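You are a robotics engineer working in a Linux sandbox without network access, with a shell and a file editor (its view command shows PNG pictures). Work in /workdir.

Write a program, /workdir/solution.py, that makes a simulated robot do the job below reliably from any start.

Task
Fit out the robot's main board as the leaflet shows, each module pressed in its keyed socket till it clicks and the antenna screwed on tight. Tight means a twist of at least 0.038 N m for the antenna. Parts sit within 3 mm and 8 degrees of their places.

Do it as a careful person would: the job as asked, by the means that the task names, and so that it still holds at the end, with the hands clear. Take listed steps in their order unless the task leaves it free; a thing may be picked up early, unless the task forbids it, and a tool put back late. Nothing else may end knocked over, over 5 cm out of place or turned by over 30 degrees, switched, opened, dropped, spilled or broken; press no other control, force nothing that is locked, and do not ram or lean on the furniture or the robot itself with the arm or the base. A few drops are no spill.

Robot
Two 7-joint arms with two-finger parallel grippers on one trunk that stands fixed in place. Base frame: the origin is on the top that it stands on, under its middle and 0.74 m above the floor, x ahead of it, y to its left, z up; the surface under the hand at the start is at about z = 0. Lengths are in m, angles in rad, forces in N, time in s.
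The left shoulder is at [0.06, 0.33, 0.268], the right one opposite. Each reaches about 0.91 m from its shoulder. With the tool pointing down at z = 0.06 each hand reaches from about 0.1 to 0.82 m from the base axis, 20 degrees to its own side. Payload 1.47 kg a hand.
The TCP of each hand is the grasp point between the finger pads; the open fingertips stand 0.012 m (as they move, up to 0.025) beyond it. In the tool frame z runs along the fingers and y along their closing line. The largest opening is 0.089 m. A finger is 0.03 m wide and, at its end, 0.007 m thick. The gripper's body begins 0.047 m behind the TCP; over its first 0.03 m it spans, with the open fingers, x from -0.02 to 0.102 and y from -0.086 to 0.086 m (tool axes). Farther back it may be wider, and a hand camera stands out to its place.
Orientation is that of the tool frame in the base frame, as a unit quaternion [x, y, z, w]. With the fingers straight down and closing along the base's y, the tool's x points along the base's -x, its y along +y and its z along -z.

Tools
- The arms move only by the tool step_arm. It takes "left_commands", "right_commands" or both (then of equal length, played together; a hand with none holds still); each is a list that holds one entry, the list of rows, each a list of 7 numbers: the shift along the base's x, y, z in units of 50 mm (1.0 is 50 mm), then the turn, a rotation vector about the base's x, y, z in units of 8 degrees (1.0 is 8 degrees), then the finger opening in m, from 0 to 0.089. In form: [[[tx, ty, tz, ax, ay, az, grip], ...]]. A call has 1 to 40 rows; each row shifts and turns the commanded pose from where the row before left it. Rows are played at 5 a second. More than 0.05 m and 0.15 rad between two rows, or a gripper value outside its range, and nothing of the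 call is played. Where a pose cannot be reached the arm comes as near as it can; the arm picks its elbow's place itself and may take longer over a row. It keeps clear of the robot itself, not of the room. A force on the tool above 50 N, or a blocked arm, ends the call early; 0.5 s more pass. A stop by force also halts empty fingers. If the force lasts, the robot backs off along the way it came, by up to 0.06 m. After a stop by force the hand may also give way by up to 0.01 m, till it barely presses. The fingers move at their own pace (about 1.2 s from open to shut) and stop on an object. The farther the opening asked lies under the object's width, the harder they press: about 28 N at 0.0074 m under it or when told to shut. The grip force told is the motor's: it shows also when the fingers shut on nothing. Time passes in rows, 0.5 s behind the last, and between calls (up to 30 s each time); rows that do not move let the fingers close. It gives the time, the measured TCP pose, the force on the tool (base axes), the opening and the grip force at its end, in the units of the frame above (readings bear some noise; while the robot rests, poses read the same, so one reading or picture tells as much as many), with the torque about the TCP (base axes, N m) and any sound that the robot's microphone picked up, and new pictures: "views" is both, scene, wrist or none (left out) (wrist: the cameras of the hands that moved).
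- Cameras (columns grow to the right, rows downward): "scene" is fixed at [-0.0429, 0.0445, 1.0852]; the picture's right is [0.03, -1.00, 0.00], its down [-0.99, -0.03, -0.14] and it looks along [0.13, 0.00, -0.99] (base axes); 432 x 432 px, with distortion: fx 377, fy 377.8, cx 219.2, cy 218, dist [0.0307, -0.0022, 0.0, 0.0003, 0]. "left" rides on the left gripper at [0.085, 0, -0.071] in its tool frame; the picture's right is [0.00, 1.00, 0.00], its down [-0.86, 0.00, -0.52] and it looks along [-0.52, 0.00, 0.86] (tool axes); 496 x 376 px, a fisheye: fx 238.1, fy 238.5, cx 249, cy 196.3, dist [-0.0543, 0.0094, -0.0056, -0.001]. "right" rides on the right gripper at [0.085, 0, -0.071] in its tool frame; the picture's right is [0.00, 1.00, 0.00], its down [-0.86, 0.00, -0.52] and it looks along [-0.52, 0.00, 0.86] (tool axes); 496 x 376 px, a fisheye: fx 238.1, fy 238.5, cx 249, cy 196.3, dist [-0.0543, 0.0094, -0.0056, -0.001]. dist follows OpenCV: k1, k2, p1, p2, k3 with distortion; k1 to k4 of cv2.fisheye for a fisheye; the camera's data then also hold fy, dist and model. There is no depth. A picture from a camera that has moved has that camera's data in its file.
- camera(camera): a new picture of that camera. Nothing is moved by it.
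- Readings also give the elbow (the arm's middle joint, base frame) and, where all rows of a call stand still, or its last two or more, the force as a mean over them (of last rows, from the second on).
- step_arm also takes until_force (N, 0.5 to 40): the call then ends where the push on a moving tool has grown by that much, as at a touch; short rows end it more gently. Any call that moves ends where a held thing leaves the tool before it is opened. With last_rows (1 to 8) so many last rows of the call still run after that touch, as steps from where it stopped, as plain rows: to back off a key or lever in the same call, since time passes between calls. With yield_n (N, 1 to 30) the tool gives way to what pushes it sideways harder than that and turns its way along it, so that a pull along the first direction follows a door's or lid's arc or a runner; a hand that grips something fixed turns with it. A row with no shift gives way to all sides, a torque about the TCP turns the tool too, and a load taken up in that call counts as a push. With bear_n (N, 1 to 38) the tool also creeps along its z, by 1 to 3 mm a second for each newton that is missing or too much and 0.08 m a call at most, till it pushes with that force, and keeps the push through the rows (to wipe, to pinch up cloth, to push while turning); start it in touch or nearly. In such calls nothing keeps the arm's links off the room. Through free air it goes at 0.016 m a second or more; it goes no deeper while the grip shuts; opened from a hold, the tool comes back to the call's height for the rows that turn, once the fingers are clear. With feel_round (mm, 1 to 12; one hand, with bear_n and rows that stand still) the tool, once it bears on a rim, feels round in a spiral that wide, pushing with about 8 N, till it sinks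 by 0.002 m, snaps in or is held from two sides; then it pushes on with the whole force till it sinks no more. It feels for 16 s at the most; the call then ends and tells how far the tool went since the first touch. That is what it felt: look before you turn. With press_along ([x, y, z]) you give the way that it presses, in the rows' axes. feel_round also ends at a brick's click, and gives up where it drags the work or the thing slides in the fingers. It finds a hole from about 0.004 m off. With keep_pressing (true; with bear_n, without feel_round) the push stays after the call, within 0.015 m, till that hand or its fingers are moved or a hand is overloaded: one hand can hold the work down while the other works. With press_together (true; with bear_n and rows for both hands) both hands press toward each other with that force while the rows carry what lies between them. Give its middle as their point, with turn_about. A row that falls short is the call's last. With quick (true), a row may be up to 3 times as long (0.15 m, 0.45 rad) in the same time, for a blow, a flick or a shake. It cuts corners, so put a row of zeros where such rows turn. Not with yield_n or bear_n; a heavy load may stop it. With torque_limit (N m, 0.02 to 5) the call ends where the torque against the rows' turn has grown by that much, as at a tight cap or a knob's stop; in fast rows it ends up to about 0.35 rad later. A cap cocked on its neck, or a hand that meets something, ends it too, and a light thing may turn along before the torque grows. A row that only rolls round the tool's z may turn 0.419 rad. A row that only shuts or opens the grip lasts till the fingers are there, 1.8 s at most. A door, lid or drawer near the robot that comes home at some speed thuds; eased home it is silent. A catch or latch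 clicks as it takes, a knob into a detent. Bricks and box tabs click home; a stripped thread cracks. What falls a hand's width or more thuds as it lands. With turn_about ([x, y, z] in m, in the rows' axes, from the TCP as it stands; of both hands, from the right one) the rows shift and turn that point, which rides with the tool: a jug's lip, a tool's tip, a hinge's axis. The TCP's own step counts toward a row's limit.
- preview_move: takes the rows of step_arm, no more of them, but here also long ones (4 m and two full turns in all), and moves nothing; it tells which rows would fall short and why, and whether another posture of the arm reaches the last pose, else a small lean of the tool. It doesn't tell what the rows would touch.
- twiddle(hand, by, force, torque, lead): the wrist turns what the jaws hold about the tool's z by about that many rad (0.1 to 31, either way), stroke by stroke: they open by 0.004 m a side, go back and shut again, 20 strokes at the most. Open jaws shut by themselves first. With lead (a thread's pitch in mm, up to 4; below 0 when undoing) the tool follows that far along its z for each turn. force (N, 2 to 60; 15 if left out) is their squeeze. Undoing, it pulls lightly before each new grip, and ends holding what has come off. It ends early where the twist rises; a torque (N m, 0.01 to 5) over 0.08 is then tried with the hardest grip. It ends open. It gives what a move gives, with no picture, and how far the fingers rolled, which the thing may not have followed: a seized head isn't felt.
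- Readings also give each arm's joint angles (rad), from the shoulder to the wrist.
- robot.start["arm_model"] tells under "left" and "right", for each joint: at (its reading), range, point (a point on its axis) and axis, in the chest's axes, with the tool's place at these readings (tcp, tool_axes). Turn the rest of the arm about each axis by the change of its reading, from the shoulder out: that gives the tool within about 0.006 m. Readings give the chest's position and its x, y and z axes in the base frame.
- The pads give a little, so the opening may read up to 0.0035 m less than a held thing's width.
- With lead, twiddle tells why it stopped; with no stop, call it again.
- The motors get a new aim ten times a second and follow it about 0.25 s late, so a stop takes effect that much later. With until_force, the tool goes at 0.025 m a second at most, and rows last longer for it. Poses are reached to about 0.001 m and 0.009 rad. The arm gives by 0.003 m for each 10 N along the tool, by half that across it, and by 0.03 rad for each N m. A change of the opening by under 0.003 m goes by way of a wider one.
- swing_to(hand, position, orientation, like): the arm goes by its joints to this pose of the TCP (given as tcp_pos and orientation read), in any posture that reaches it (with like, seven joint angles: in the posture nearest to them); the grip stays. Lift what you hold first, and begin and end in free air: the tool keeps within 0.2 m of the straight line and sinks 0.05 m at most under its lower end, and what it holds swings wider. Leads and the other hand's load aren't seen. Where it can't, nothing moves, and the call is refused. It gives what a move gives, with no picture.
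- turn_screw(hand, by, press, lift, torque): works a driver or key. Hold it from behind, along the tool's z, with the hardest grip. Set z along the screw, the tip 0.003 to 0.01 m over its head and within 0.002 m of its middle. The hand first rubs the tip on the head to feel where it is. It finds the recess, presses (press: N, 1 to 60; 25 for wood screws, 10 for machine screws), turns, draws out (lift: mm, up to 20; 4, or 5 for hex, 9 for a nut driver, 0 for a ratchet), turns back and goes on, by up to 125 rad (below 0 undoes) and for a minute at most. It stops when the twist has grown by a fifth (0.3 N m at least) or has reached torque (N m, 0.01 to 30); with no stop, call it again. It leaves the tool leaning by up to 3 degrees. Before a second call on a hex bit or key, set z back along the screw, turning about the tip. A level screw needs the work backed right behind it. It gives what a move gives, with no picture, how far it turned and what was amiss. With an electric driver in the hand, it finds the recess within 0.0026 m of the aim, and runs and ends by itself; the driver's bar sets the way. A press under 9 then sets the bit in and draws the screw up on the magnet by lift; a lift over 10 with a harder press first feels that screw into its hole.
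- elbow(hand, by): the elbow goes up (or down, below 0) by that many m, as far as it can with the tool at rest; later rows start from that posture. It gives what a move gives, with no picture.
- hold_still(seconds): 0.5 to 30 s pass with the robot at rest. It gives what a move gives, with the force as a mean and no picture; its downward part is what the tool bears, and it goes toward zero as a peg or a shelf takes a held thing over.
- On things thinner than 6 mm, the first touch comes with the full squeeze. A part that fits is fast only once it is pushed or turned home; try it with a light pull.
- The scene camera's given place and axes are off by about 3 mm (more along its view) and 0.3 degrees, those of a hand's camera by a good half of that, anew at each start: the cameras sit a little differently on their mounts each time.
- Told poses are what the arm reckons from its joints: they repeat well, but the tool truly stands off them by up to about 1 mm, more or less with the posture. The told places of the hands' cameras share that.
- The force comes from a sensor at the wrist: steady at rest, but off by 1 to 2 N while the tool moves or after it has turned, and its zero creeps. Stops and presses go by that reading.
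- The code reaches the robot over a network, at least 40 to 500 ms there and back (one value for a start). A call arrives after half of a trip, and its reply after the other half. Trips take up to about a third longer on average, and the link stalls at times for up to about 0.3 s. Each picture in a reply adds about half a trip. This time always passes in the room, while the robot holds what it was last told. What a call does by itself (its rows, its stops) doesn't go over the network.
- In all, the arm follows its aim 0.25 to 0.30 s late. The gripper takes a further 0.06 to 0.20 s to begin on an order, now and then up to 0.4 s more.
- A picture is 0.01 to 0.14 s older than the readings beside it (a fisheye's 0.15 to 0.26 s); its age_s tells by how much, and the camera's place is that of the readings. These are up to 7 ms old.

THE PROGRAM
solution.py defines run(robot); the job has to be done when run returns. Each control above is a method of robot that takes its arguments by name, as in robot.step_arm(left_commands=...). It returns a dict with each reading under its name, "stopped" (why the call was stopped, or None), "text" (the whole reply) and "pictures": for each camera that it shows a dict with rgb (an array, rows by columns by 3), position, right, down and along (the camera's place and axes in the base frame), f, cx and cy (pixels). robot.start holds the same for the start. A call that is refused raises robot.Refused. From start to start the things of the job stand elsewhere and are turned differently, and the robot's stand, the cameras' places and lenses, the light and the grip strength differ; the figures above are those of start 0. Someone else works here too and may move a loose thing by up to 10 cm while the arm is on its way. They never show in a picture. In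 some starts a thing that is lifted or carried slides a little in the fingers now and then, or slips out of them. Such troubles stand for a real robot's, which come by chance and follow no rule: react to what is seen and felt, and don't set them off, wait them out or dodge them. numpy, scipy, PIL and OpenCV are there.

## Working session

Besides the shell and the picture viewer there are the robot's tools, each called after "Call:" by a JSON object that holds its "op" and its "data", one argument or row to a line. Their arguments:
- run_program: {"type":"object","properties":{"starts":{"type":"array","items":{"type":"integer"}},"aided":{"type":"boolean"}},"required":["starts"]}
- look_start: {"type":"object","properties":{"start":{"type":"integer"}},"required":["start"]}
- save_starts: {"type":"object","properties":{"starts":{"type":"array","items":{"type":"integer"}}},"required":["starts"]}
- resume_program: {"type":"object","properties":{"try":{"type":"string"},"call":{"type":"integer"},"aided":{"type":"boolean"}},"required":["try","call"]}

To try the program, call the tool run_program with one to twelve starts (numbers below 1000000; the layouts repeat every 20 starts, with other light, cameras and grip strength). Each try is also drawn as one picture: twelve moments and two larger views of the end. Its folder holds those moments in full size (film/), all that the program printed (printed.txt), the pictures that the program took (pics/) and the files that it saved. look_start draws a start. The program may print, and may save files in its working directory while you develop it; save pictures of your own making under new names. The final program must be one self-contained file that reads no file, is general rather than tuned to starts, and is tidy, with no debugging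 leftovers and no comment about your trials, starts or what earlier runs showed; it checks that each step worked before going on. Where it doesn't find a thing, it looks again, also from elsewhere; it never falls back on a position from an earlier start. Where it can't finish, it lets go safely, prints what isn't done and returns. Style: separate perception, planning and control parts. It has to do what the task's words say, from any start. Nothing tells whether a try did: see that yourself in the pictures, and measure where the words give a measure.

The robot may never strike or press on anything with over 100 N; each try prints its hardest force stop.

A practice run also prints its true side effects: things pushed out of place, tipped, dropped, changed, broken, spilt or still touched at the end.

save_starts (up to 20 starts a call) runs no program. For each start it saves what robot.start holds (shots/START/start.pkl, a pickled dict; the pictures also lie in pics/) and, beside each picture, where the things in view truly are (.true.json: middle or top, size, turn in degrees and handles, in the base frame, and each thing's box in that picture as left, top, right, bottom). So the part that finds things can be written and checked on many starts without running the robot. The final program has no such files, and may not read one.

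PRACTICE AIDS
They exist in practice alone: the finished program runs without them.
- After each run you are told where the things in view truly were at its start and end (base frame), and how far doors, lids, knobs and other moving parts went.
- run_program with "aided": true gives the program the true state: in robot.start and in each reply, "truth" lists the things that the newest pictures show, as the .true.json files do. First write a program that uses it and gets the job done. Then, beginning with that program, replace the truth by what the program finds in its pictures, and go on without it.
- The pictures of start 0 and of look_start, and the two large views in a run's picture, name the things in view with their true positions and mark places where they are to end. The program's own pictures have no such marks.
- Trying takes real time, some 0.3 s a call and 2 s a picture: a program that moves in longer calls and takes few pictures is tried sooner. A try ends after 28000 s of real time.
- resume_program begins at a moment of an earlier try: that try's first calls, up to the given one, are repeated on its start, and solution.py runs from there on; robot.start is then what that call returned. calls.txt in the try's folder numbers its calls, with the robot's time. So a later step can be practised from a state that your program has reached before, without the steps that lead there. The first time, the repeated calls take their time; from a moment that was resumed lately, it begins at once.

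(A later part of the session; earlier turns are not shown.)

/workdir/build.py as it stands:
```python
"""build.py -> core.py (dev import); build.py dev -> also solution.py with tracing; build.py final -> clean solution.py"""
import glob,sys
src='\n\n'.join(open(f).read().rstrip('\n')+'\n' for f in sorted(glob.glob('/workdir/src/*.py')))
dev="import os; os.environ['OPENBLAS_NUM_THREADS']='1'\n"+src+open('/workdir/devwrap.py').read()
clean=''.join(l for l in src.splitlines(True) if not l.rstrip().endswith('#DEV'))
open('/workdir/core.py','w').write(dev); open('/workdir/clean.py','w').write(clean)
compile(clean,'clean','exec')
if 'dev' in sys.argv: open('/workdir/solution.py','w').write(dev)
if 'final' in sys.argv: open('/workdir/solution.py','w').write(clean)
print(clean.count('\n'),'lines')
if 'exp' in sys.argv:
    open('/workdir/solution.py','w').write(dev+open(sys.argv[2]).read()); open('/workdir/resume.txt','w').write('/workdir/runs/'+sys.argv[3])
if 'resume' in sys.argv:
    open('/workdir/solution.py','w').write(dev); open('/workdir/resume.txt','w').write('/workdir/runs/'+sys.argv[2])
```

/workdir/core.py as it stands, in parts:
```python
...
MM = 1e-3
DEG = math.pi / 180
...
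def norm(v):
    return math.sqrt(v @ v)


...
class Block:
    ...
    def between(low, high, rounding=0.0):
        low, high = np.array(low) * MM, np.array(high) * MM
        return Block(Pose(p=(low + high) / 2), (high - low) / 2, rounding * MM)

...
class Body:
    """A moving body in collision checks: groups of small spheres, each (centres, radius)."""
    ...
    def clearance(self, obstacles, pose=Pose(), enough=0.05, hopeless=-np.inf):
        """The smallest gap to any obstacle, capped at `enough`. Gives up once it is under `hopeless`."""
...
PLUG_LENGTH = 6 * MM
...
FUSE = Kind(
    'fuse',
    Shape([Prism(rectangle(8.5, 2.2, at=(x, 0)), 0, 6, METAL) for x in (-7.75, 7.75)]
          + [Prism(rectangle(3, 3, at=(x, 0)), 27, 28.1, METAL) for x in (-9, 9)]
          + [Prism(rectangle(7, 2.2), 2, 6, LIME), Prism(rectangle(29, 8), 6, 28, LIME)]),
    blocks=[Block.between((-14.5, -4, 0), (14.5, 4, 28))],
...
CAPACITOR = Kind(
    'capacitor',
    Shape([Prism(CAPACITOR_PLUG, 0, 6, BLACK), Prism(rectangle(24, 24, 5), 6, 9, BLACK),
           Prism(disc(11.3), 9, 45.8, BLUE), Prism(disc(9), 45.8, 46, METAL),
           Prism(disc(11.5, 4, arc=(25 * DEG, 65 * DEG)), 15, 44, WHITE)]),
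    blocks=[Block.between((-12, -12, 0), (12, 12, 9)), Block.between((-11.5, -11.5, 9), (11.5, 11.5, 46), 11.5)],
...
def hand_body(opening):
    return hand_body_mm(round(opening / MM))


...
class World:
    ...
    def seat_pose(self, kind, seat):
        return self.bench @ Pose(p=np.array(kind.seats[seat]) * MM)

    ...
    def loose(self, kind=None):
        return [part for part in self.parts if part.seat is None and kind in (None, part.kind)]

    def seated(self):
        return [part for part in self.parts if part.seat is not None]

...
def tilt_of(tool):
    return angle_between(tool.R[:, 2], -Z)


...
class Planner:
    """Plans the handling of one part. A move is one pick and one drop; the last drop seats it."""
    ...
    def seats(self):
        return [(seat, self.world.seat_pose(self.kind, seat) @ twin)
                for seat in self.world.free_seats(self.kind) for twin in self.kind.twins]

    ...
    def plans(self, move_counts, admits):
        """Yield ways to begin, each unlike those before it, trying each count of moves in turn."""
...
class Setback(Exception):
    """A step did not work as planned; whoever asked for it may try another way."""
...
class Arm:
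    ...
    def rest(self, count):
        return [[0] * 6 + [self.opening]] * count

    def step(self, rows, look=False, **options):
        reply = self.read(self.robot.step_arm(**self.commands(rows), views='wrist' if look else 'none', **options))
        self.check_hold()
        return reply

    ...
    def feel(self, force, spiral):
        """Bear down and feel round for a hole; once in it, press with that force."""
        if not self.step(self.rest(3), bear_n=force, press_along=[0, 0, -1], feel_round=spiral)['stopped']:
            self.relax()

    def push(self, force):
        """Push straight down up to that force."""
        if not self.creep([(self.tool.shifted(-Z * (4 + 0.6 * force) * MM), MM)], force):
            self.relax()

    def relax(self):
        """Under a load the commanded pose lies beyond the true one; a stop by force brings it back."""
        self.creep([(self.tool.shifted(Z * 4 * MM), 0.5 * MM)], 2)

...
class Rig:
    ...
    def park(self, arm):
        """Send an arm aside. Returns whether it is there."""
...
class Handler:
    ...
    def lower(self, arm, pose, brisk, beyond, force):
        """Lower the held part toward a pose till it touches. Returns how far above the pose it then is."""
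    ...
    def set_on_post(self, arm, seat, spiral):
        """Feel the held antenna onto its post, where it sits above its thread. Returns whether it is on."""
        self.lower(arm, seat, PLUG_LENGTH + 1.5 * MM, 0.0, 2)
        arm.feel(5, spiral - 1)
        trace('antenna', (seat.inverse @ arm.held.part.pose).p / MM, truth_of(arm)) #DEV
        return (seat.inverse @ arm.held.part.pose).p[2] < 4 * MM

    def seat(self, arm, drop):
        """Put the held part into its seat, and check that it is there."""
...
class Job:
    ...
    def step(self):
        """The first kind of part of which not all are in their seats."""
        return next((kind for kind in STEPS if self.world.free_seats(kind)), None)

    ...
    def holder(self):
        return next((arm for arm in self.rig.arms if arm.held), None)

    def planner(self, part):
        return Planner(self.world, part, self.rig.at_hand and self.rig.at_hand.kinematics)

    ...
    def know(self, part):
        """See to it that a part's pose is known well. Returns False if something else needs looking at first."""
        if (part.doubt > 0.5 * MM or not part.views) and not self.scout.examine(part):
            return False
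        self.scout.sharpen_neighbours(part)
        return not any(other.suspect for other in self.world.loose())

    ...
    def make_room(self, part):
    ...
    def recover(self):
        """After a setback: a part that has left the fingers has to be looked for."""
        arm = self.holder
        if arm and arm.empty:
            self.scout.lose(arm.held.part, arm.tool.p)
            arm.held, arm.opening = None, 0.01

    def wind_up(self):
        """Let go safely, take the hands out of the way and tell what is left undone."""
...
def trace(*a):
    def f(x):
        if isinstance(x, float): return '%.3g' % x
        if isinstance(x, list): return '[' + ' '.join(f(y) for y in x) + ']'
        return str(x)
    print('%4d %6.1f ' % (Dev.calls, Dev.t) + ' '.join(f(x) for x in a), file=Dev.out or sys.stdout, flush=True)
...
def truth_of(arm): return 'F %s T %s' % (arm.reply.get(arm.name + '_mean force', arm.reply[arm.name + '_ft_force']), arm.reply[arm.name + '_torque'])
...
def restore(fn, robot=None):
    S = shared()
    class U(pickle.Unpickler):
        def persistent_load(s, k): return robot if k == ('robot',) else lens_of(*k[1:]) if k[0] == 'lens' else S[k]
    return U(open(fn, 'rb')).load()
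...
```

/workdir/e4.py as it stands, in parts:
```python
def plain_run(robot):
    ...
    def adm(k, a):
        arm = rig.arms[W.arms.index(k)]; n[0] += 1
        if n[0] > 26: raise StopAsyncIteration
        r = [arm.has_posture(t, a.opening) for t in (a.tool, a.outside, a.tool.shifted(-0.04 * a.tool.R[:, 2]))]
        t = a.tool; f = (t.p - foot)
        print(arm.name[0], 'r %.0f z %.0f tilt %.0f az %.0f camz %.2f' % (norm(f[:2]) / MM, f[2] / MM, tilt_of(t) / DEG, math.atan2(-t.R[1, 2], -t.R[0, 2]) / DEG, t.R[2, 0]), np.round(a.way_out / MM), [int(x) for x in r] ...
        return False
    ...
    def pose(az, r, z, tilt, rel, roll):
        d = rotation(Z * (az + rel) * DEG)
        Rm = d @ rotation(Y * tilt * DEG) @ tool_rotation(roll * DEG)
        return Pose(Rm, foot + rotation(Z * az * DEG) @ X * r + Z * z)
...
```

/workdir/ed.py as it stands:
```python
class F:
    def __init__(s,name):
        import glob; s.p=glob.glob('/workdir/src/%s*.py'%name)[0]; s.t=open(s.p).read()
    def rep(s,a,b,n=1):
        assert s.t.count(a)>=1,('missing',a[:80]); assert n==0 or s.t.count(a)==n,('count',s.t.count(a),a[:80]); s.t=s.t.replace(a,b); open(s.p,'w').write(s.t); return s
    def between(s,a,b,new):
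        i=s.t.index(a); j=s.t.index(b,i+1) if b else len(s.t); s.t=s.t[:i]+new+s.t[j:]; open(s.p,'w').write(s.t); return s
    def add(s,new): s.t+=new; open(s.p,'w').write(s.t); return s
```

```bash
cd /workdir; awk '$1>=305' runs/033_start7/trace.txt | cut -c1-260 | grep -v ' go \|bare\|ROUND'
```

```text
     antenna at 0.303 -0.350 0.038 tilt 0 TRUE-EST(-0.6 1.0 0.3 tilt 0 yaw -0.0) 
     processor board at 0.345 -0.474 0.014 tilt 0 TRUE-EST(-3.5 -0.4 -1.0 tilt 0 yaw -0.5) 
     relay at 0.434 -0.264 0.013 tilt 87 TRUE-EST(-3.4 -0.6 -2.5 tilt 90 yaw 135.2) 
     driver card at 0.458 0.328 0.022 tilt 0 TRUE-EST(-0.9 -1.0 -0.8 tilt 0 yaw -0.1) 
     driver card at 0.436 0.218 0.006 tilt 88 TRUE-EST(-2.4 -1.5 -0.3 tilt 90 yaw 152.0) 
     fuse at 0.231 0.321 0.013 tilt 0 TRUE-EST(-1.0 -1.1 0.8 tilt 0 yaw 1.0) 
     driver card at 0.463 0.194 0.022 tilt 0 TRUE-EST(-0.8 -1.3 -0.8 tilt 0 yaw 0.1) 
     gyro module at 0.188 0.081 0.007 tilt 0 TRUE-EST(-1.7 -0.9 0.9 tilt 0 yaw 1.8) 
     radio module at 0.337 -0.163 0.013 tilt 138 TRUE-EST(-1.2 -0.3 -1.6 tilt 137 yaw -178.4) 
     fuse at 0.312 0.059 0.013 tilt 0 TRUE-EST(-1.4 -0.7 0.6 tilt 0 yaw 178.8) 
     capacitor at 0.182 -0.126 0.024 tilt 0 TRUE-EST(-2.5 0.3 -1.0 tilt 0 yaw 0.1) 
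     capacitor at 0.466 -0.102 0.024 tilt 0 TRUE-EST(-2.4 -1.1 -1.0 tilt 0 yaw 0.7) 
     driver card at 0.091 0.132 0.022 tilt 0 TRUE-EST(-1.7 0.1 -0.8 tilt 0 yaw -0.4)
 305  855.5    . step_arm l 9  [519.7 484.7  53.5] w 0.042 PIC [head pan, tilt: [-0.171, 1.089]]
 306  859.0    . swing_to l   [519.5 484.7  53.3] w 0.042  [head pan, tilt: [-0.171, 1.089]]
 308  862.7    . step_arm l 12  [518.7 519.   50. ] w 0.042 PIC [head pan, tilt: [-0.171, 1.089]]
 308  862.7 examine radio module q 4.1 lead 1445 [False False] at 0.520 0.440 0.014 tilt 0 TRUE-EST(-1.2 -1.8 -0.5 tilt 0 yaw -0.3)
 308  862.7 PICK radio module left moves 1 axis 0 tilt 0 opening 0.036 tcp [0.5162 0.4398 0.0358]
 310  868.9    . step_arm l 16  [516.1 439.2  59.5] w 0.036 PIC [head pan, tilt: [-0.171, 1.089]]
 310  868.9 sight radio module False (mm -0.5 -0.0 -0.2 deg -0.0 -0.0 0.0) at 0.520 0.440 0.013 tilt 0 TRUE-EST(-0.7 -1.8 -0.3 tilt 0 yaw -0.3)
 311  872.3    . step_arm l 11 {'until_force': 7} [514.3 439.1  35.2] w 0.036 PIC [head pan, tilt: [-0.171, 1.089]]
 311  872.3 sight radio module False (mm -0.1 -0.0 0.0 deg 0.0 0.0 -0.0) at 0.520 0.440 0.013 tilt 0 TRUE-EST(-0.6 -1.8 -0.3 tilt 0 yaw -0.3)
 312  874.5    . step_arm l 2  [514.3 439.1  34.3] w 0.0221  [head pan, tilt: [-0.171, 1.089]]
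 313  876.2    . step_arm l 4  [514.4 439.   58.5] w 0.0221 PIC [head pan, tilt: [-0.171, 1.089]]
 313  876.2 held firm 9762 slid 9756 swung 9606 area 2439 (mm -0.5 -0.0 0.1 deg -0.0 0.0 0.0) (mm -0.5 -0.0 -0.0 deg 0.0 0.0 0.0) (mm -1.1 -0.1 0.8 deg 0.0 -6.8 0.0)
 313  876.2 sight_held radio module q 3.8 at 0.519 0.440 0.037 tilt 0 TRUE-EST(-0.3 -1.9 -0.2 tilt 0 yaw -0.3)
 313  876.2 DROP radio module seat 0 tilt 0 part tilt 0 [ 0.3441 -0.0495  0.0479]
 315  884.0    . step_arm l 31  [346.7 -50.7 106.6] w 0.0221 PIC [head pan, tilt: [-0.171, 1.089]]
 315  884.0 held firm 6845 slid 6840 swung 6625 area 2436 (mm -0.1 -0.1 0.2 deg -0.0 -0.0 0.0) (mm -0.2 -0.1 0.4 deg -0.0 -0.0 0.0) (mm -0.7 -0.1 1.0 deg -0.0 -8.1 0.0)
 315  884.0 sight_held radio module q 2.7 at 0.343 -0.050 0.086 tilt 0 TRUE-EST(-2.3 -1.2 0.5 tilt 1 yaw -0.1)
 315  884.0 bench (mm -0.8 0.5 -0.1 deg -0.0 0.0 0.0)
 316  888.3    . step_arm l 21 {'until_force': 3} [347.7 -49.5  86.7] w 0.0221  [head pan, tilt: [-0.171, 1.089] stopped in row 14 (left hand): force]
 317  902.6    . step_arm l 3 {'bear_n': 20, 'feel_round': 3} [347.7 -49.7  80.9] w 0.0221  [the left tool went since the first touch: [0.0001, -0.0001, -0.0048] head pan, tilt: [-0.171, 1.089] heard: snap stopped in row 3 (left hand): it sank and bears again,
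 317  902.6 pressed [ 0.1235  0.8479 -1.1962] True F [1.11, 1.59, 7.86] T [-0.01, -0.07, -0.01]
 318  904.3    . step_arm l 2  [347.7 -49.7  80.8] w 0.036  [head pan, tilt: [-0.171, 1.089]]
 319  906.2    . step_arm l 5  [347.8 -49.6 104.8] w 0.036 PIC [head pan, tilt: [-0.171, 1.089]]
 319  906.2 sits radio module q 1.9 area 1839 (mm 0.8 0.2 -1.2 deg -0.0 1.9 -0.7) at 0.344 -0.049 0.060 tilt 2 TRUE-EST(-2.3 -1.2 0.2 tilt 0 yaw -0.4)
 321  911.8    . step_arm l 19  [ 341.2 -284.2   58.5] w 0.036 PIC [head pan, tilt: [-0.171, 1.089]]
 323  914.1    . step_arm l 5  [ 269.  -271.8   58.8] w 0.036 PIC [head pan, tilt: [-0.171, 1.089]]
 323  914.1 examine antenna q 2.6 lead 6133 [False False] at 0.305 -0.348 0.039 tilt 1 TRUE-EST(-2.5 -1.0 -1.2 tilt 0 yaw -86.4)
 323  914.1 PICK antenna right moves 1 axis 0 tilt 4 opening 0.027 tcp [ 0.3045 -0.348   0.0419]
 325  924.9    . step_arm l 31  [235.8 709.8 328.6] w 0.036  [head pan, tilt: [-0.171, 1.089]]
 326  927.8    . swing_to l   [235.8 709.6 328.5] w 0.036  [head pan, tilt: [-0.171, 1.089]]
 328  931.8    . step_arm r 13  [ 304.5 -347.4  100.5] w 0.0271 PIC [head pan, tilt: [-0.171, 1.089]]
 328  931.8 sight antenna False (mm -0.1 -1.3 -0.0 deg 0.0 0.0 0.0) at 0.304 -0.349 0.039 tilt 1 TRUE-EST(-2.4 0.3 -1.2 tilt 0 yaw -86.4)
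 329  936.5    . step_arm r 17 {'until_force': 7} [ 305.4 -348.3   42.6] w 0.0271 PIC [head pan, tilt: [-0.171, 1.089]]
 329  936.5 sight antenna False (mm 0.2 0.1 -0.3 deg 0.1 0.0 0.0) at 0.305 -0.349 0.039 tilt 1 TRUE-EST(-2.6 0.3 -0.9 tilt 0 yaw -86.4)
 330  939.0    . step_arm r 2  [ 305.5 -348.5   42.6] w 0.0124  [head pan, tilt: [-0.171, 1.089]]
 331  941.3    . step_arm r 7  [ 304.9 -348.6  101.9] w 0.0124 PIC [head pan, tilt: [-0.171, 1.089]]
 331  941.3 held firm 5913 slid 6300 swung 6475 area 1885 (mm 0.0 0.1 -0.0 deg -0.2 0.0 0.0) (mm 0.0 -0.1 -3.7 deg -0.3 0.0 0.0) (mm 2.0 -0.0 -2.1 deg -0.2 -8.3 -0.0)
 331  941.3 sight_held antenna q 3.1 at 0.304 -0.349 0.102 tilt 1 TRUE-EST(-2.1 1.3 -4.8 tilt 0 yaw -86.5)
 331  941.3 DROP antenna seat 0 tilt 5 part tilt 0 [ 0.3441 -0.0496  0.0679]
 333  945.1    . step_arm r 11  [345.9 -48.8 157.3] w 0.0124 PIC [head pan, tilt: [-0.171, 1.089]]
 333  945.1 held firm 5754 slid 5733 swung 6457 area 1934 (mm -0.0 0.0 -0.0 deg 0.1 0.0 -0.0) (mm 0.0 0.2 3.6 deg 0.3 0.0 -0.0) (mm 4.9 0.0 -0.4 deg -0.1 -12.5 -0.0)
 333  945.1 sight_held antenna q 2.8 at 0.345 -0.050 0.158 tilt 1 TRUE-EST(-1.2 -1.1 -4.5 tilt 1 yaw -86.0)
 333  945.1 bench (mm -1.5 -1.5 0.2 deg -0.0 -0.0 -0.0)
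 334  949.6    . step_arm r 28 {'until_force': 2} [343.2 -50.2 105. ] w 0.0124  [head pan, tilt: [-0.171, 1.089] stopped in row 15 (right hand): force]
 335  960.5    . step_arm r 3 {'bear_n': 5, 'feel_round': 2} [344.  -47.  100.9] w 0.0124  [the right tool went since the first touch: [0.0006, 0.0031, -0.0039] head pan, tilt: [-0.171, 1.089] stopped in row 3 (right hand): it sank and bears again, or is held 
 335  960.5 antenna [3.11   0.7591 5.2787] F [0.53, -0.38, 4.89] T [0.04, 0.02, 0.01]
 336  963.0    . step_arm r 8  [344.7 -46.9 162.9] w 0.0124 PIC [head pan, tilt: [-0.171, 1.089] heard: pop]
 336  963.0 held firm 6152 slid 6531 swung 6655 area 1937 (mm 0.0 0.0 0.0 deg 0.1 0.0 -0.0) (mm -0.0 0.2 3.4 deg 0.0 0.0 -0.0) (mm 3.7 0.1 -0.0 deg -0.3 -11.1 -0.0)
 336  963.0 sight_held antenna q 3.3 at 0.344 -0.048 0.160 tilt 0 TRUE-EST(-2.4 -1.9 -1.6 tilt 2 yaw -86.7)
 336  963.0 SETBACK the antenna has slid in the fingers
 336  963.0 DROP antenna seat 0 tilt 5 part tilt 0 [ 0.3441 -0.0496  0.0679]
 338  967.7    . step_arm r 15  [344.8 -47.9 157.9] w 0.0124 PIC [head pan, tilt: [-0.171, 1.089]]
 338  967.7 held firm 7352 slid 7548 swung 7675 area 1872 (mm 0.0 0.1 0.0 deg -0.3 -0.0 0.0) (mm -0.0 0.0 2.2 deg -0.2 0.0 -0.0) (mm -3.1 0.2 3.2 deg 0.2 12.2 -0.0)
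 338  967.7 sight_held antenna q 3.9 at 0.345 -0.048 0.153 tilt 1 TRUE-EST(4.1 -1.7 0.5 tilt 1 yaw -86.3)
 338  967.7 SETBACK the antenna has slid in the fingers
 338  967.7 DROP antenna seat 0 tilt 5 part tilt 0 [ 0.3441 -0.0496  0.0679]
 340  972.4    . step_arm r 15  [344.4 -49.  156.3] w 0.0124 PIC [head pan, tilt: [-0.171, 1.089]]
 340  972.4 held firm 6191 slid 6250 swung 6361 area 1835 (mm 0.0 0.1 0.0 deg -0.1 0.0 -0.0) (mm -0.0 0.1 -2.3 deg -0.2 0.0 -0.0) (mm 2.5 -0.1 -5.2 deg -0.2 -11.5 -0.0)
 340  972.4 sight_held antenna q 3.2 at 0.344 -0.050 0.151 tilt 0 TRUE-EST(-2.0 -1.8 1.2 tilt 2 yaw -86.9)
 340  972.4 bench (mm -1.4 -1.5 0.1 deg -0.0 -0.0 -0.0)
 341  976.5    . step_arm r 25 {'until_force': 2} [343.2 -50.5 108.4] w 0.0124  [head pan, tilt: [-0.171, 1.089] stopped in row 14 (right hand): force]
 342  980.9    . step_arm r 3 {'bear_n': 5, 'feel_round': 2} [344.2 -49.  102.7] w 0.0124  [the right tool went since the first touch: [0.0008, 0.0014, -0.0056] head pan, tilt: [-0.171, 1.089] heard: snap stopped in row 3 (right hand): it sank and bears again,
 342  980.9 antenna [ 1.4666 -0.0845  1.555 ] F [-0.39, 0.48, 3.83] T [0.0, 0.05, 0.01]
 343  982.6    . step_arm r 2  [344.2 -49.  102.7] w 0.0271  [head pan, tilt: [-0.171, 1.089]]
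 344  984.9    . step_arm r 7  [344.2 -48.6 158.5] w 0.0271 PIC [head pan, tilt: [-0.171, 1.089]]
 344  984.9 sits antenna q 2.2 area 864 (mm 0.6 -1.4 0.8 deg -0.7 0.7 0.0) at 0.343 -0.052 0.098 tilt 1 TRUE-EST(-0.5 0.5 -0.2 tilt 3 yaw -86.1)
 346  988.2    . step_arm r 7  [344.5 -49.2 158.8] w 0.0244 PIC [head pan, tilt: [-0.171, 1.089]]
 346  988.2 sight antenna False (mm 1.1 -1.5 1.0 deg 0.0 0.0 0.0) at 0.345 -0.051 0.098 tilt 0 TRUE-EST(-3.2 -0.9 -0.4 tilt 3 yaw -86.1)
 347  992.8    . step_arm r 17 {'until_force': 7} [346.  -50.5 100.3] w 0.0244 PIC [head pan, tilt: [-0.171, 1.089]]
 347  992.8 sight antenna False (mm 0.3 -0.9 2.5 deg 0.1 0.1 0.0) at 0.346 -0.052 0.101 tilt 0 TRUE-EST(-3.6 0.0 -2.9 tilt 3 yaw -86.1)
 348 1022.4    . twiddle r  {'by': 6.283185307179586} [341.6 -50.8  99.8] w 0.0211  [head pan, tilt: [-0.171, 1.089] fingers rolled: 6.283 strokes: 4]
 349 1051.1    . twiddle r  {'by': 6.283185307179586} [342.1 -51.1  98.2] w 0.0199  [head pan, tilt: [-0.171, 1.089] fingers rolled: 6.283 strokes: 4]
 350 1086.9    . twiddle r  {'by': 6.283185307179586} [342.5 -50.2  97.7] w 0.0199  [head pan, tilt: [-0.171, 1.089] fingers rolled: 5.62 strokes: 5 stopped: the twist at the wrist rose to the torque asked for]
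 351 1099.1    . twiddle r  {'by': 6.283185307179586} [342.8 -50.3  97.5] w 0.0199  [head pan, tilt: [-0.171, 1.089] fingers rolled: 0.017 strokes: 2 stopped: the twist at the wrist rose to the torque asked for]
 352 1100.6    . step_arm r 2  [342.8 -50.2  97.5] w 0.0252  [head pan, tilt: [-0.171, 1.089]]
 353 1102.8    . step_arm r 7  [342.2 -50.4 157.4] w 0.0252 PIC [head pan, tilt: [-0.171, 1.089]]
 353 1102.8 sits antenna q 2.2 area 796 (mm -1.5 0.6 0.7 deg -0.2 0.2 -0.0) at 0.341 -0.052 0.096 tilt 0 TRUE-EST(-0.2 1.7 -0.2 tilt 1 yaw 62.9)
 355 1107.9    . step_arm r 17  [ 238.2 -710.2  330.1] w 0.0252  [head pan, tilt: [-0.171, 1.089]]
 356 1109.6    . swing_to r   [ 238.5 -710.4  330.1] w 0.0252  [head pan, tilt: [-0.171, 1.089]]
```

```bash
cd /workdir; for f in runs/0[23]*/trace.txt; do grep -h -B1 -A1 "'bear_n': 5" $f | sed 's/head pan, tilt: \[[^]]*\]//' | awk '/until_force/{z=$0; sub(/.*\} \[/,"",z); sub(/\].*/,"",z); st=($0~/stopped/)?"touch":"free"} /bear_n/{s=$0; sub(/.*first touch: /,"",s)} / antenna \[/{a=$0; sub(/.*antenna /,"",a); sub(/ F .*/,"",a); print "'$(basename $(dirname $f))'", st, substr(s,1,150), a}'; done; echo; cat runs/0[23]*/trace.txt | grep feel_round | sed 's/.*stopped in row [0-9]* ([a-z]* hand)://; s/.*first touch.*/NOSTOP/' | sort | uniq -c | sort -rn | cut -c1-200; grep -l "heard: pop" runs/*/trace.txt; cat runs/0[23]*/trace.txt | grep -o "heard: [a-z, ]*" | sed 's/ stopped.*//' | sort | uniq -c
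```

```text
029_start15 touch [-0.0006, -0.0007, -0.0003] stopped in row 3 (right hand): it sank and bears again, or is held from two sides] [ 0.9307 -0.4239  2.8696]
029_start9 touch [0.0006, -0.0006, -0.0002] stopped in row 3 (left hand): it sank and bears again, or is held from two sides] [-0.0086  1.1295  2.0214]
030_start0 touch [-0.0007, 0.001, -0.0028] stopped in row 3 (left hand): it sank and bears again, or is held from two sides] [0.2983 0.5147 1.9216]
030_start5 touch [0.0001, -0.0001, -0.0027] stopped in row 3 (right hand): it sank and bears again, or is held from two sides] [-0.2633 -0.3307  2.0158]
033_start1 touch [-0.0009, 0.001, -0.0039] stopped in row 3 (right hand): it sank and bears again, or is held from two sides] [ 0.2456 -0.7244  1.1812]
033_start11 touch [-0.0004, -0.0022, -0.0029] stopped in row 3 (right hand): it sank and bears again, or is held from two sides] [-0.85   -1.1903  2.0055]
033_start4 touch [-0.0011, 0.0004, 0.0] stopped in row 3 (right hand): it sank and bears again, or is held from two sides] [-1.6468  0.1926  1.8891]
033_start7 touch [0.0006, 0.0031, -0.0039]  stopped in row 3 (right hand): it sank and bears again, or is held from two sides] [3.11   0.7591 5.2787]
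033_start7 touch [0.0008, 0.0014, -0.0056]  heard: snap stopped in row 3 (right hand): it sank and bears again, or is held from two sides] [ 1.4666 -0.0845  1.555 ]

    209  it sank and bears again, or is held from two sides]
     11 NOSTOP
      1  365  940.9 pressed {'force': 15, 'feel_round': 3} height -0.5 side [ 0.1431 -0.7708] True F [-0.53, 0.21, 7.61] T [-0.06, -0.02, 0.02]
      1  342  880.3 pressed {'force': 15, 'feel_round': 3} height 1.2 side [-0.1173 -2.4869] False F [-0.28, -0.14, 7.86] T [0.01, -0.01, 0.01]
      1  322  822.9 pressed {'force': 15, 'feel_round': 4} height 1.2 side [-0.1742 -1.1291] False F [-0.34, 0.77, 7.89] T [0.36, -0.06, 0.02]
      1  320  809.9 pressed {'force': 15, 'feel_round': 3} height -0.2 side [ 0.1968 -1.7599] False F [-0.47, 0.0, 7.95] T [-0.05, 0.23, -0.01]
      1  319  797.7 pressed {'force': 15, 'feel_round': 3} height 4.3 side [-0.9147 18.9838] False F [3.16, -0.7, 7.55] T [-0.02, -0.01, 0.0]
      1  295  746.1 pressed {'force': 15, 'feel_round': 5} height 1.7 side [-0.227  -0.7608] True F [0.14, -0.96, 8.21] T [0.06, 0.03, 0.01]
      1  292  732.6 pressed {'force': 15, 'feel_round': 4} height 2.9 side [-0.6647 -0.6286] True F [-0.71, -0.54, 8.01] T [0.01, 0.0, 0.02]
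      1  289  711.0 pressed {'force': 15, 'feel_round': 3} height 5.6 side [ 0.0898 -2.0756] False F [-0.22, -1.04, 6.83] T [-0.03, -0.08, -0.01]
      1  278  678.5 pressed {'force': 15, 'feel_round': 3} height -0.9 side [-0.4746 -2.1672] True F [-1.35, -0.17, 7.88] T [-0.02, -0.06, 0.0]
      1  254  618.2 pressed {'force': 15, 'feel_round': 3} height 1.3 side [-0.5104  1.3865] False F [0.23, -0.65, 7.72] T [0.01, -0.01, -0.01]
      1  247  646.4 pressed {'force': 15, 'feel_round': 3} height 0.3 side [ 0.2074 -1.6773] False F [-0.64, -0.54, 7.93] T [-0.42, 0.35, -0.01]
      1  239  576.7 pressed {'force': 15, 'feel_round': 3} height -0.4 side [-0.1759 -1.0859] True F [-3.34, -1.13, 8.52] T [-0.03, 0.01, -0.01]
      1  224  582.3 pressed {'force': 15, 'feel_round': 3} height 1.1 side [-0.0673  0.1976] False F [-0.46, -0.45, 8.17] T [-0.03, -0.03, 0.01]
      1  204  524.8 pressed {'force': 15, 'feel_round': 3} height 2.2 side [ 0.7044 -1.2553] False F [0.17, -0.18, 7.92] T [-0.24, 0.03, 0.0]
      1  198  483.9 pressed {'force': 15, 'feel_round': 3} height -0.6 side [0.605  0.4593] True F [-0.5, -2.93, 6.82] T [0.0, -0.01, -0.03]
      1  196  486.8 pressed {'force': 15, 'feel_round': 3} height 0.4 side [ 0.2932 -1.9282] False F [-1.18, -0.65, 7.77] T [0.0, -0.01, 0.01]
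      1  181  446.1 pressed {'force': 15, 'feel_round': 3} height -1.0 side [-0.4667 -1.3336] True F [-2.79, -0.61, 7.43] T [0.03, 0.03, 0.0]
      1  179  441.2 pressed {'force': 15, 'feel_round': 3} height -0.3 side [0.4854 0.2412] True F [-0.55, -0.71, 7.68] T [0.11, -0.04, 0.03]
      1  178  435.5 pressed {'force': 15, 'feel_round': 3} height -0.9 side [ 0.1715 -0.5389] True F [-1.17, 0.56, 7.67] T [0.02, 0.07, 0.0]
      1  163  402.5 pressed {'force': 15, 'feel_round': 3} height -0.3 side [1.0319 0.3423] True F [-2.75, 1.73, 7.29] T [-0.02, -0.04, 0.0]
      1  163  391.6 pressed {'force': 15, 'feel_round': 3} height -0.0 side [ 0.1216 -0.2739] True F [-2.84, 2.37, 7.64] T [0.01, 0.0, 0.0]
      1  148  355.1 pressed {'force': 15, 'feel_round': 3} height -0.1 side [ 0.1533 -1.0302] True F [-2.28, 1.23, 8.41] T [0.0, 0.04, -0.02]
      1  130  314.3 pressed {'force': 15, 'feel_round': 3} height -0.6 side [-0.2673 -0.2976] True F [-1.66, -0.1, 7.57] T [0.09, -0.04, 0.0]
      1  127  293.8 pressed {'force': 15, 'feel_round': 3} height -0.3 side [0.0382 0.2457] True F [-2.16, 0.56, 7.78] T [0.05, 0.01, 0.0]
      1  121  295.4 pressed {'force': 15, 'feel_round': 3} height -2.0 side [ 0.6339 -0.2713] True F [-1.98, -2.04, 7.72] T [0.07, 0.01, 0.0]
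      1  112  267.3 pressed {'force': 15, 'feel_round': 3} height -0.9 side [-0.082  -0.5346] True F [-0.92, 1.13, 7.99] T [-0.04, 0.04, 0.01]
      1  112  258.2 pressed {'force': 15, 'feel_round': 3} height 0.3 side [ 0.2274 -0.6994] True F [-0.86, 0.2, 7.57] T [-0.03, 0.1, -0.01]
      1  102  248.8 pressed {'force': 15, 'feel_round': 3} height -1.8 side [1.0396 0.0172] True F [-1.61, -1.36, 7.96] T [-0.06, 0.0, 0.01]
      1   87  205.6 pressed {'force': 15, 'feel_round': 3} height -1.0 side [ 0.7903 -0.1528] True F [-1.06, -2.5, 8.08] T [-0.07, -0.05, 0.02]
      1   84  206.4 pressed {'force': 15, 'feel_round': 3} height -1.7 side [ 0.5013 -1.2896] True F [-1.04, 0.54, 8.29] T [-0.03, 0.01, -0.03]
      1   79  182.4 pressed {'force': 15, 'feel_round': 3} height -0.6 side [0.2539 0.0394] True F [-1.78, 2.0, 6.52] T [-0.01, 0.0, 0.0]
      1   72  174.9 pressed {'force': 15, 'feel_round': 3} height -0.5 side [-0.335  -1.0422] True F [-3.19, -1.72, 7.67] T [-0.04, -0.02, 0.03]
      1   69  165.4 pressed {'force': 15, 'feel_round': 3} height -0.9 side [-1.5663 -0.1833] True F [-2.1, 0.78, 7.83] T [0.02, 0.02, 0.0]
      1   62  138.1 pressed {'force': 15, 'feel_round': 3} height 0.0 side [-0.0287  0.2597] True F [-2.4, -2.23, 7.93] T [0.05, -0.03, 0.01]
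      1   53  123.9 pressed {'force': 15, 'feel_round': 3} height -2.5 side [ 0.1324 -2.0461] True F [-0.84, 0.47, 8.42] T [-0.01, 0.05, 0.02]
      1   51  127.2 pressed {'force': 15, 'feel_round': 3} height -0.8 side [0.2211 0.223 ] True F [-1.21, 1.57, 7.76] T [-0.02, 0.04, 0.0]
      1   51  120.0 pressed {'force': 15, 'feel_round': 3} height -1.3 side [-0.2009 -0.806 ] True F [-0.74, 2.87, 7.77] T [0.04, 0.01, -0.01]
      1   44   99.6 pressed {'force': 15, 'feel_round': 3} height 0.1 side [ 0.3912 -0.0858] True F [-1.35, 2.3, 8.0] T [0.03, -0.06, 0.0]
runs/022_start12/trace.txt
runs/022_start6/trace.txt
runs/033_start7/trace.txt
      3 heard: pop
    199 heard: snap
      2 heard: thud
```

```bash
cd /workdir; for r in 022_start12 022_start6; do grep -B7 -A2 "heard: pop" runs/$r/trace.txt | sed 's/head pan, tilt: \[[^]]*\]//' | cut -c1-200; echo; done
```

```text
 313  777.6 sight driver card False (mm 0.4 0.2 -0.5 deg -0.0 0.0 -0.0) at 0.447 0.067 0.021 tilt 0 TRUE-EST(0.9 -0.0 0.3 tilt 0 yaw -0.5)
 314  779.9    . step_arm r 2  [447.7  66.6  43.4] w 0.0113  
 315  781.7    . step_arm r 5  [448.1  66.2  75. ] w 0.0113 PIC 
 315  781.7 held firm 8142 slid 8106 area 2185 (mm -0.0 -0.1 0.1 deg -0.0 0.0 -0.0) (mm -1.2 -0.1 2.1 deg -0.0 2.0 -0.0)
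 315  781.7 sight_held driver card q 3.6 at 0.447 0.067 0.052 tilt 0 TRUE-EST(0.9 -0.6 -0.1 tilt 0 yaw 0.3)
 315  781.7 ROUND driver card real 858 cpu 124
 315  781.7 DROP driver card seat 0 tilt 0 part tilt 0 [0.3555 0.013  0.0281]
 317  787.0    . step_arm r 19  [358.3  13.3 107.4] w 0.0108 PIC [heard: pop]
 317  787.0 go right [0.3556 0.0131 0.1028] legs [1 15] twist 0.10
 317  787.0 held firm 1137 slid 1190 area 2201 (mm 0.2 -0.0 0.3 deg 0.0 -0.0 -0.1) (mm -0.7 -0.0 1.7 deg 0.0 0.1 -0.1)

 290  712.4    . step_arm r 4  [ 301.  -113.8  110.2] w 0.0108 PIC 
 290  712.4 held firm 1672 slid 2046 area 1972 (mm 0.1 0.0 0.1 deg 0.0 -0.0 -0.0) (mm -0.3 -0.1 3.7 deg 0.0 5.4 0.0)
 290  712.4 sight_held driver card q 0.8 at 0.302 -0.114 0.078 tilt 2 TRUE-EST(1.0 -0.2 -3.5 tilt 4 yaw -0.3)
 290  712.4 bench (mm 0.7 1.3 -0.2 deg -0.0 -0.0 -0.0)
 291  715.3    . step_arm r 23 {'until_force': 3} [ 305.9 -113.4   89. ] w 0.0108  [stopped in row 9 (right hand): force]
 292  732.6    . step_arm r 3 {'bear_n': 15, 'feel_round': 4} [ 305.8 -111.1   83.7] w 0.0112  [the right tool went since the first touch: [0.0002, 0.0018, -0.0045] heard: snap stopped in row 3 (right
 292  732.6 pressed {'force': 15, 'feel_round': 4} height 2.9 side [-0.6647 -0.6286] True F [-0.71, -0.54, 8.01] T [0.01, 0.0, 0.02]
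 293  734.0    . step_arm r 4  [ 306.  -111.1  106.1] w 0.0108 PIC [heard: pop]
 293  734.0 held firm 2023 slid 2286 area 1993 (mm 0.3 -0.0 0.2 deg 0.0 -0.0 -0.0) (mm -0.5 -0.1 3.1 deg 0.0 1.5 -0.0)
 293  734.0 sight_held driver card q 1.0 at 0.306 -0.112 0.073 tilt 2 TRUE-EST(-0.5 0.5 -2.0 tilt 2 yaw -0.4)
```

```bash
cd /workdir; ls runs/022_start12 | grep -v 'ck_\|snap_'; ls runs/022_start12/pics | tail -5; awk '$1>=296 && $1<=324' runs/022_start12/trace.txt | sed 's/head pan, tilt: \[[^]]*\]//' | cut -c1-170 | grep -v 'held\|bare\|ROUND'
```

```text
calls.txt
film
film.png
pics
printed.txt
solution.py
trace.txt
968_left.png
989_left.json
989_left.png
997_left.json
997_left.png
 296  733.6    . step_arm r 5  [ 260.2 -139.1  103.4] w 0.0247 PIC 
 296  733.6 go right [ 0.2592 -0.139   0.1027] legs [3] twist 0.20
 298  739.8    . step_arm r 24  [ 312.2 -125.    93.3] w 0.0247 PIC 
 298  739.8 go right [ 0.312  -0.1241  0.0935] legs [20 1] twist 0.30
 300  743.5    . step_arm r 11  [ 306.3 -106.3   92.4] w 0.0247 PIC 
 300  743.5 go right [ 0.3059 -0.1054  0.093 ] legs [7 1] twist 0.42
 300  743.5    spot [ 0.492 -0.008] 3.25 []
 300  743.5    spot [0.364 0.16 ] 3.11 []
 300  743.5    spot [ 0.38 -0.06] 2.87 []
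 300  743.5    spot [0.36  0.204] 2.85 []
 300  743.5    spot [0.28  0.012] 2.81 []
 300  743.5    spot [0.452 0.   ] 2.59 []
 300  743.5    spot [ 0.368 -0.024] 2.58 []
 300  743.5    spot [ 0.356 -0.072] 2.53 []
 300  743.5    spot [ 0.348 -0.016] 2.48 []
 300  743.5    spot [0.352 0.228] 2.47 []
 300  743.5    spot [0.352 0.284] 2.42 []
 300  743.5    spot [0.36  0.084] 2.39 []
 300  743.5    spot [0.36  0.052] 2.34 []
 300  743.5    spot [0.324 0.224] 2.08 []
 300  743.5    spot [0.388 0.284] 2.06 []
 300  743.5    spot [0.296 0.28 ] 2.06 []
 300  743.5    spot [ 0.24  -0.048] 2.05 []
 300  743.5    spot [ 0.304 -0.036] 1.96 []
 300  743.5    spot [0.384 0.228] 1.92 []
 300  743.5    spot [ 0.384 -0.096] 1.87 []
 300  743.5    spot [ 0.5   -0.068] 1.84 []
 300  743.5    spot [ 0.24 -0.08] 1.84 []
 300  743.5    spot [ 0.284 -0.068] 1.83 [('dri', -5721, -1.4)]
 300  743.5    spot [0.26  0.276] 1.82 []
 300  743.5    spot [0.296 0.224] 1.66 []
 300  743.5    spot [ 0.528 -0.512] 1.65 []
 300  743.5    spot [ 0.264 -0.068] 1.65 []
 300  743.5    spot [ 0.584 -0.616] 1.64 []
 300  743.5    spot [ 0.272 -0.384] 1.61 []
 300  743.5    spot [ 0.276 -0.32 ] 1.58 []
 302  748.6    . step_arm r 11  [ 407.2 -134.7   85.3] w 0.0247 PIC 
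 302  748.6 go right [ 0.4064 -0.1338  0.0858] legs [9] twist 0.13
 304  751.9    . step_arm r 10  [ 375.6 -174.9   68.9] w 0.0247 PIC 
 304  751.9 go right [ 0.375  -0.1751  0.0691] legs [8] twist 0.08
 306  755.1    . step_arm r 9  [ 414.3 -164.7   61.2] w 0.0247 PIC 
 306  755.1 go right [ 0.4132 -0.1642  0.0613] legs [7] twist 0.00
 306  755.1    spot [ 0.408 -0.048] 2.35 []
 306  755.1    spot [ 0.372 -0.088] 1.7 [('dri', -10868, -1.5)]
 306  755.1    spot [ 0.392 -0.084] 1.66 [('dri', -3754, -3.0)]
 306  755.1    spot [ 0.284 -0.088] 1.62 [('dri', -5193, -3.0)]
 306  755.1    spot [ 0.364 -0.06 ] 1.59 []
 306  755.1    spot [ 0.352 -0.008] 1.59 []
 306  755.1    spot [ 0.308 -0.132] 1.52 [('dri', -1433, -4.3)]
 306  755.1    spot [ 0.284 -0.012] 1.42 []
 306  755.1    spot [ 0.316 -0.072] 1.33 [('dri', -5065, -1.5)]
 306  755.1    spot [ 0.38  -0.008] 1.31 []
 306  755.1    spot [ 0.356 -0.348] 1.22 []
 306  755.1    spot [ 0.28  -0.056] 1.1 []
 306  755.1    spot [ 0.332 -0.348] 1.1 []
 306  755.1    spot [ 0.208 -0.028] 1.09 []
 306  755.1    spot [ 0.216 -0.056] 1.06 []
 306  755.1    spot [0.496 0.024] 1.05 [('dri', -903, -2.5)]
 306  755.1    spot [0.408 0.028] 1.01 []
 306  755.1    spot [ 0.272 -0.176] 0.97 [('dri', -41552, -5.2)]
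 306  755.1    spot [0.492 0.   ] 0.95 [('dri', -4088, -2.5)]
 306  755.1    spot [ 0.496 -0.052] 0.92 [('dri', -4439, -1.9)]
 306  755.1    spot [ 0.256 -0.376] 0.89 [('dri', -2700, -2.6)]
 306  755.1    spot [ 0.208 -0.084] 0.87 []
 306  755.1    spot [ 0.384 -0.112] 0.86 [('dri', -11303, -2.1)]
 306  755.1    spot [ 0.36  -0.376] 0.85 []
 306  755.1    spot [ 0.272 -0.348] 0.85 []
 306  755.1    spot [ 0.3   -0.176] 0.83 [('dri', -46218, -5.2)]
 308  764.9    . step_arm r 13  [479.9  10.3  97.1] w 0.0247 PIC 
 308  764.9 go right [0.4789 0.0111 0.0968] legs [2 5 2] twist 0.12
 310  769.0    . step_arm r 14  [478.6  27.7  93.2] w 0.0247 PIC 
 310  769.0 go right [0.4781 0.0283 0.094 ] legs [12] twist 0.07
 310  769.0 examine driver card q 3.6 lead 8286 [False False] at 0.447 0.067 0.021 tilt 0 TRUE-EST(0.7 0.1 -0.3 tilt 0 yaw -0.4)
 310  769.0 PICK driver card right moves 1 axis 0 tilt 0 opening 0.0252 tcp [0.4474 0.067  0.0443]
 312  774.0    . step_arm r 14  [447.3  66.4  75.5] w 0.0247 PIC 
 312  774.0 go right [0.4474 0.067  0.0751] legs [12] twist 0.29
 312  774.0 sight driver card False (mm -0.6 -0.1 -0.1 deg 0.0 -0.0 0.1) at 0.447 0.067 0.021 tilt 0 TRUE-EST(1.3 0.2 -0.2 tilt 0 yaw -0.5)
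 313  777.6    . step_arm r 12 {'until_force': 7} [447.7  66.6  43.4] w 0.0247 PIC 
 313  777.6 sight driver card False (mm 0.4 0.2 -0.5 deg -0.0 0.0 -0.0) at 0.447 0.067 0.021 tilt 0 TRUE-EST(0.9 -0.0 0.3 tilt 0 yaw -0.5)
 314  779.9    . step_arm r 2  [447.7  66.6  43.4] w 0.0113  
 315  781.7    . step_arm r 5  [448.1  66.2  75. ] w 0.0113 PIC 
 315  781.7 DROP driver card seat 0 tilt 0 part tilt 0 [0.3555 0.013  0.0281]
 317  787.0    . step_arm r 19  [358.3  13.3 107.4] w 0.0108 PIC [heard: pop]
 317  787.0 go right [0.3556 0.0131 0.1028] legs [1 15] twist 0.10
 317  787.0 bench (mm 1.4 2.2 -0.2 deg -0.0 0.0 -0.0)
 318  789.0    . step_arm r 24 {'until_force': 3} [358.9  13.9 107.2] w 0.0108  [stopped in row 3 (right hand): force]
 319  797.7    . step_arm r 3 {'bear_n': 15, 'feel_round': 3} [375.6  15.7  76.1] w 0.0108  [the right tool went since the first touch: [0.0148, 0.0012, -0.03] stopped in
 319  797.7 pressed {'force': 15, 'feel_round': 3} height 4.3 side [-0.9147 18.9838] False F [3.16, -0.7, 7.55] T [-0.02, -0.01, 0.0]
 320  799.5    . step_arm r 5  [375.6  16.3 106.9] w 0.0108 PIC 
 320  799.5 bench (mm -0.4 1.3 0.1 deg 0.0 -0.0 0.0)
 321  805.4    . step_arm r 28 {'until_force': 3} [355.8  13.9  76.2] w 0.0108  [stopped in row 23 (right hand): force]
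 322  822.9    . step_arm r 3 {'bear_n': 15, 'feel_round': 4} [353.8  13.6  73.3] w 0.0108  [the right tool went since the first touch: [-0.0024, -0.0005, -0.002]]
 322  822.9 pressed {'force': 15, 'feel_round': 4} height 1.2 side [-0.1742 -1.1291] False F [-0.34, 0.77, 7.89] T [0.36, -0.06, 0.02]
 323  824.3    . step_arm r 3 {'bear_n': 25} [354.2  13.8  70.3] w 0.0108  [heard: snap]
 323  824.3 pressed {'force': 25} height -1.8 side [-0.2874 -0.9936] True F [-0.92, 4.37, 18.17] T [0.1, 0.23, 0.02]
 324  826.1    . step_arm r 2  [354.2  13.8  70.2] w 0.0247  
```

```bash
cd /workdir; python3 - <<'E'
from ed import F
F('55').rep("MOST_MOVES = 4\n","")
f=F('90')
f.rep("(1, 2, 3, 4) if part.relocated else (1, 2, 3, 4, 0)","(1, 2, 3, 4)")
f.between('    def make_room','    def deliver','''    def make_room(self, part):
        """Move away what lies near a part or near its seat, or else the part itself."""
        places = np.array([part.middle] + [seat.p for _, seat in self.planner(part).seats()])
        distances = {other: np.linalg.norm(places - other.middle, axis=1).min()
                     for other in self.world.loose() if other is not part}
        for other in sorted((other for other in distances if distances[other] < 0.11), key=distances.get) + [part]:
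            if not self.know(other) or self.pick(other, (2, 3, 0) if other is not part else (0,)):
                return
        part.suspect = True
        raise Setback(f'there is no way to take hold of the {part.kind.name}')

''')
f.between('    def wind_up','        undone = ','''    def wind_up(self):
        """Let go safely, take the hands out of the way and tell what is left undone."""
        for attempt in range(4):
            try:
                if self.holder:
                    self.holder.held.doubtful = True
                    (self.deliver if attempt < 2 else self.handler.let_go)(self.holder)
                for arm in self.rig.arms:
                    self.rig.park(arm)
                break
            except (Setback, self.rig.arms[0].robot.Refused):
                self.recover()
''')
f=F('36')
f.rep("so it is taken to slide up or down","so it is taken to slide downward").rep("np.arange(-8, 16)[:, None]","np.arange(2, 16)[:, None]")
f.rep("    return slid if slid.gain > firm.gain + 0.01 * abs(firm.gain) + 120 else firm","    sunk = (slid.pose.p - firm.pose.p) @ down > 1.5 * MM\n    return slid if sunk and slid.gain > firm.gain + 0.02 * abs(firm.gain) + 150 else firm")
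F('70').between('    def feel(','    def push(','''    def feel(self, force, spiral):
        """Bear down and feel round for a hole; once in it, press with that force. Returns whether it found one."""
        found = bool(self.step(self.rest(3), bear_n=force, press_along=[0, 0, -1], feel_round=spiral)['stopped'])
        if not found:
            self.relax()
        return found

''')
F('80').between('    def set_on_post','    def seat(','''    def set_on_post(self, arm, seat, spiral):
        """Feel the held antenna onto its post, where it sits above its thread. Returns whether it is on.
        Once on, it must not be lifted: it would pull the radio module out."""
        self.lower(arm, seat, PLUG_LENGTH + 1.5 * MM, 0.0, 2)
        found = arm.feel(5, spiral - 1)
        trace('antenna', (seat.inverse @ arm.held.part.pose).p / MM, truth_of(arm)) #DEV
        return (seat.inverse @ arm.held.part.pose).p[2] < (8 if found else 4) * MM

''')
E
python3 build.py; cat > t22.py <<'E'
from core import *
import sys
for a in sys.argv[1:]:
    job,_,T=restore('runs/'+a); W=job.world; part=W.loose(job.step)[0]
    if job.step is FUSE:
        for p in W.seated():
            if p.kind is FUSE: p.seat=0; p.pose=W.seat_pose(FUSE,0)
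    if 'start2' in a: part=W.loose(CAPACITOR)[0]
    def adm(k,a): return hand_body(a.opening).clearance(W.shoulders,a.tool)>0.01
    t=time.time()
    for pick in itertools.islice(Planner(W,part).plans((1,2,3,4),adm),3):
        a_=pick.access; tl=a_.tool; fg=Body(hand_body(a_.opening).groups[:12])
        print(a,part.kind.name,'LR'[W.arms.index(pick.arm)],pick.moves,'tilt %.0f az %.0f'%(tilt_of(tl)/DEG,math.atan2(-tl.R[1,2],-tl.R[0,2])/DEG),'fingers %.0f hand %.0f'%tuple(b.clearance(W.shoulders,tl,.1)/MM for b in (fg,hand_body(a_.opening))),a_.way_out/MM,'t %.1f'%(time.time()-t))
    print('end t %.1f'%(time.time()-t))
E
python3 t22.py 033_start10/ck_0181.pkl 033_start13/ck_0383.pkl 033_start16/ck_0371.pkl 030_start2/ck_0483.pkl
```

```text
2685 lines
033_start10/ck_0181.pkl fuse R 4 tilt 10 az -73 fingers 74 hand 74 [ 0.  0. 20.] t 0.9
033_start10/ck_0181.pkl fuse R 4 tilt 10 az -73 fingers 74 hand 74 [ 0.  0. 20.] t 1.2
033_start10/ck_0181.pkl fuse L 4 tilt 25 az -73 fingers 77 hand 77 [ 0.  0. 20.] t 1.6
end t 1.6
033_start13/ck_0383.pkl capacitor R 3 tilt 42 az -8 fingers 28 hand 28 [21.7051 -2.9094 24.5717] t 5.2
033_start13/ck_0383.pkl capacitor L 3 tilt 35 az 14 fingers 26 hand 26 [17.2529  4.389  25.7799] t 6.1
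033_start13/ck_0383.pkl capacitor R 3 tilt 44 az -23 fingers 27 hand 27 [19.8941 -8.4379 22.5815] t 6.7
end t 6.7
033_start16/ck_0371.pkl fuse R 1 tilt 25 az 152 fingers 100 hand 100 [ 0.      0.     25.2466] t 0.1
end t 0.6
030_start2/ck_0483.pkl capacitor R 2 tilt 35 az 109 fingers 31 hand 31 [-5.6204 16.4115 24.7744] t 5.5
030_start2/ck_0483.pkl capacitor R 2 tilt 50 az 124 fingers 28 hand 28 [-11.115  16.538  16.72 ] t 5.5
030_start2/ck_0483.pkl capacitor R 2 tilt 35 az 139 fingers 22 hand 22 [-13.0732  11.4026  24.7744] t 5.6
end t 5.6
```

```bash
cd /workdir; rm -f STOP; python3 build.py dev
```

```text
2685 lines
```

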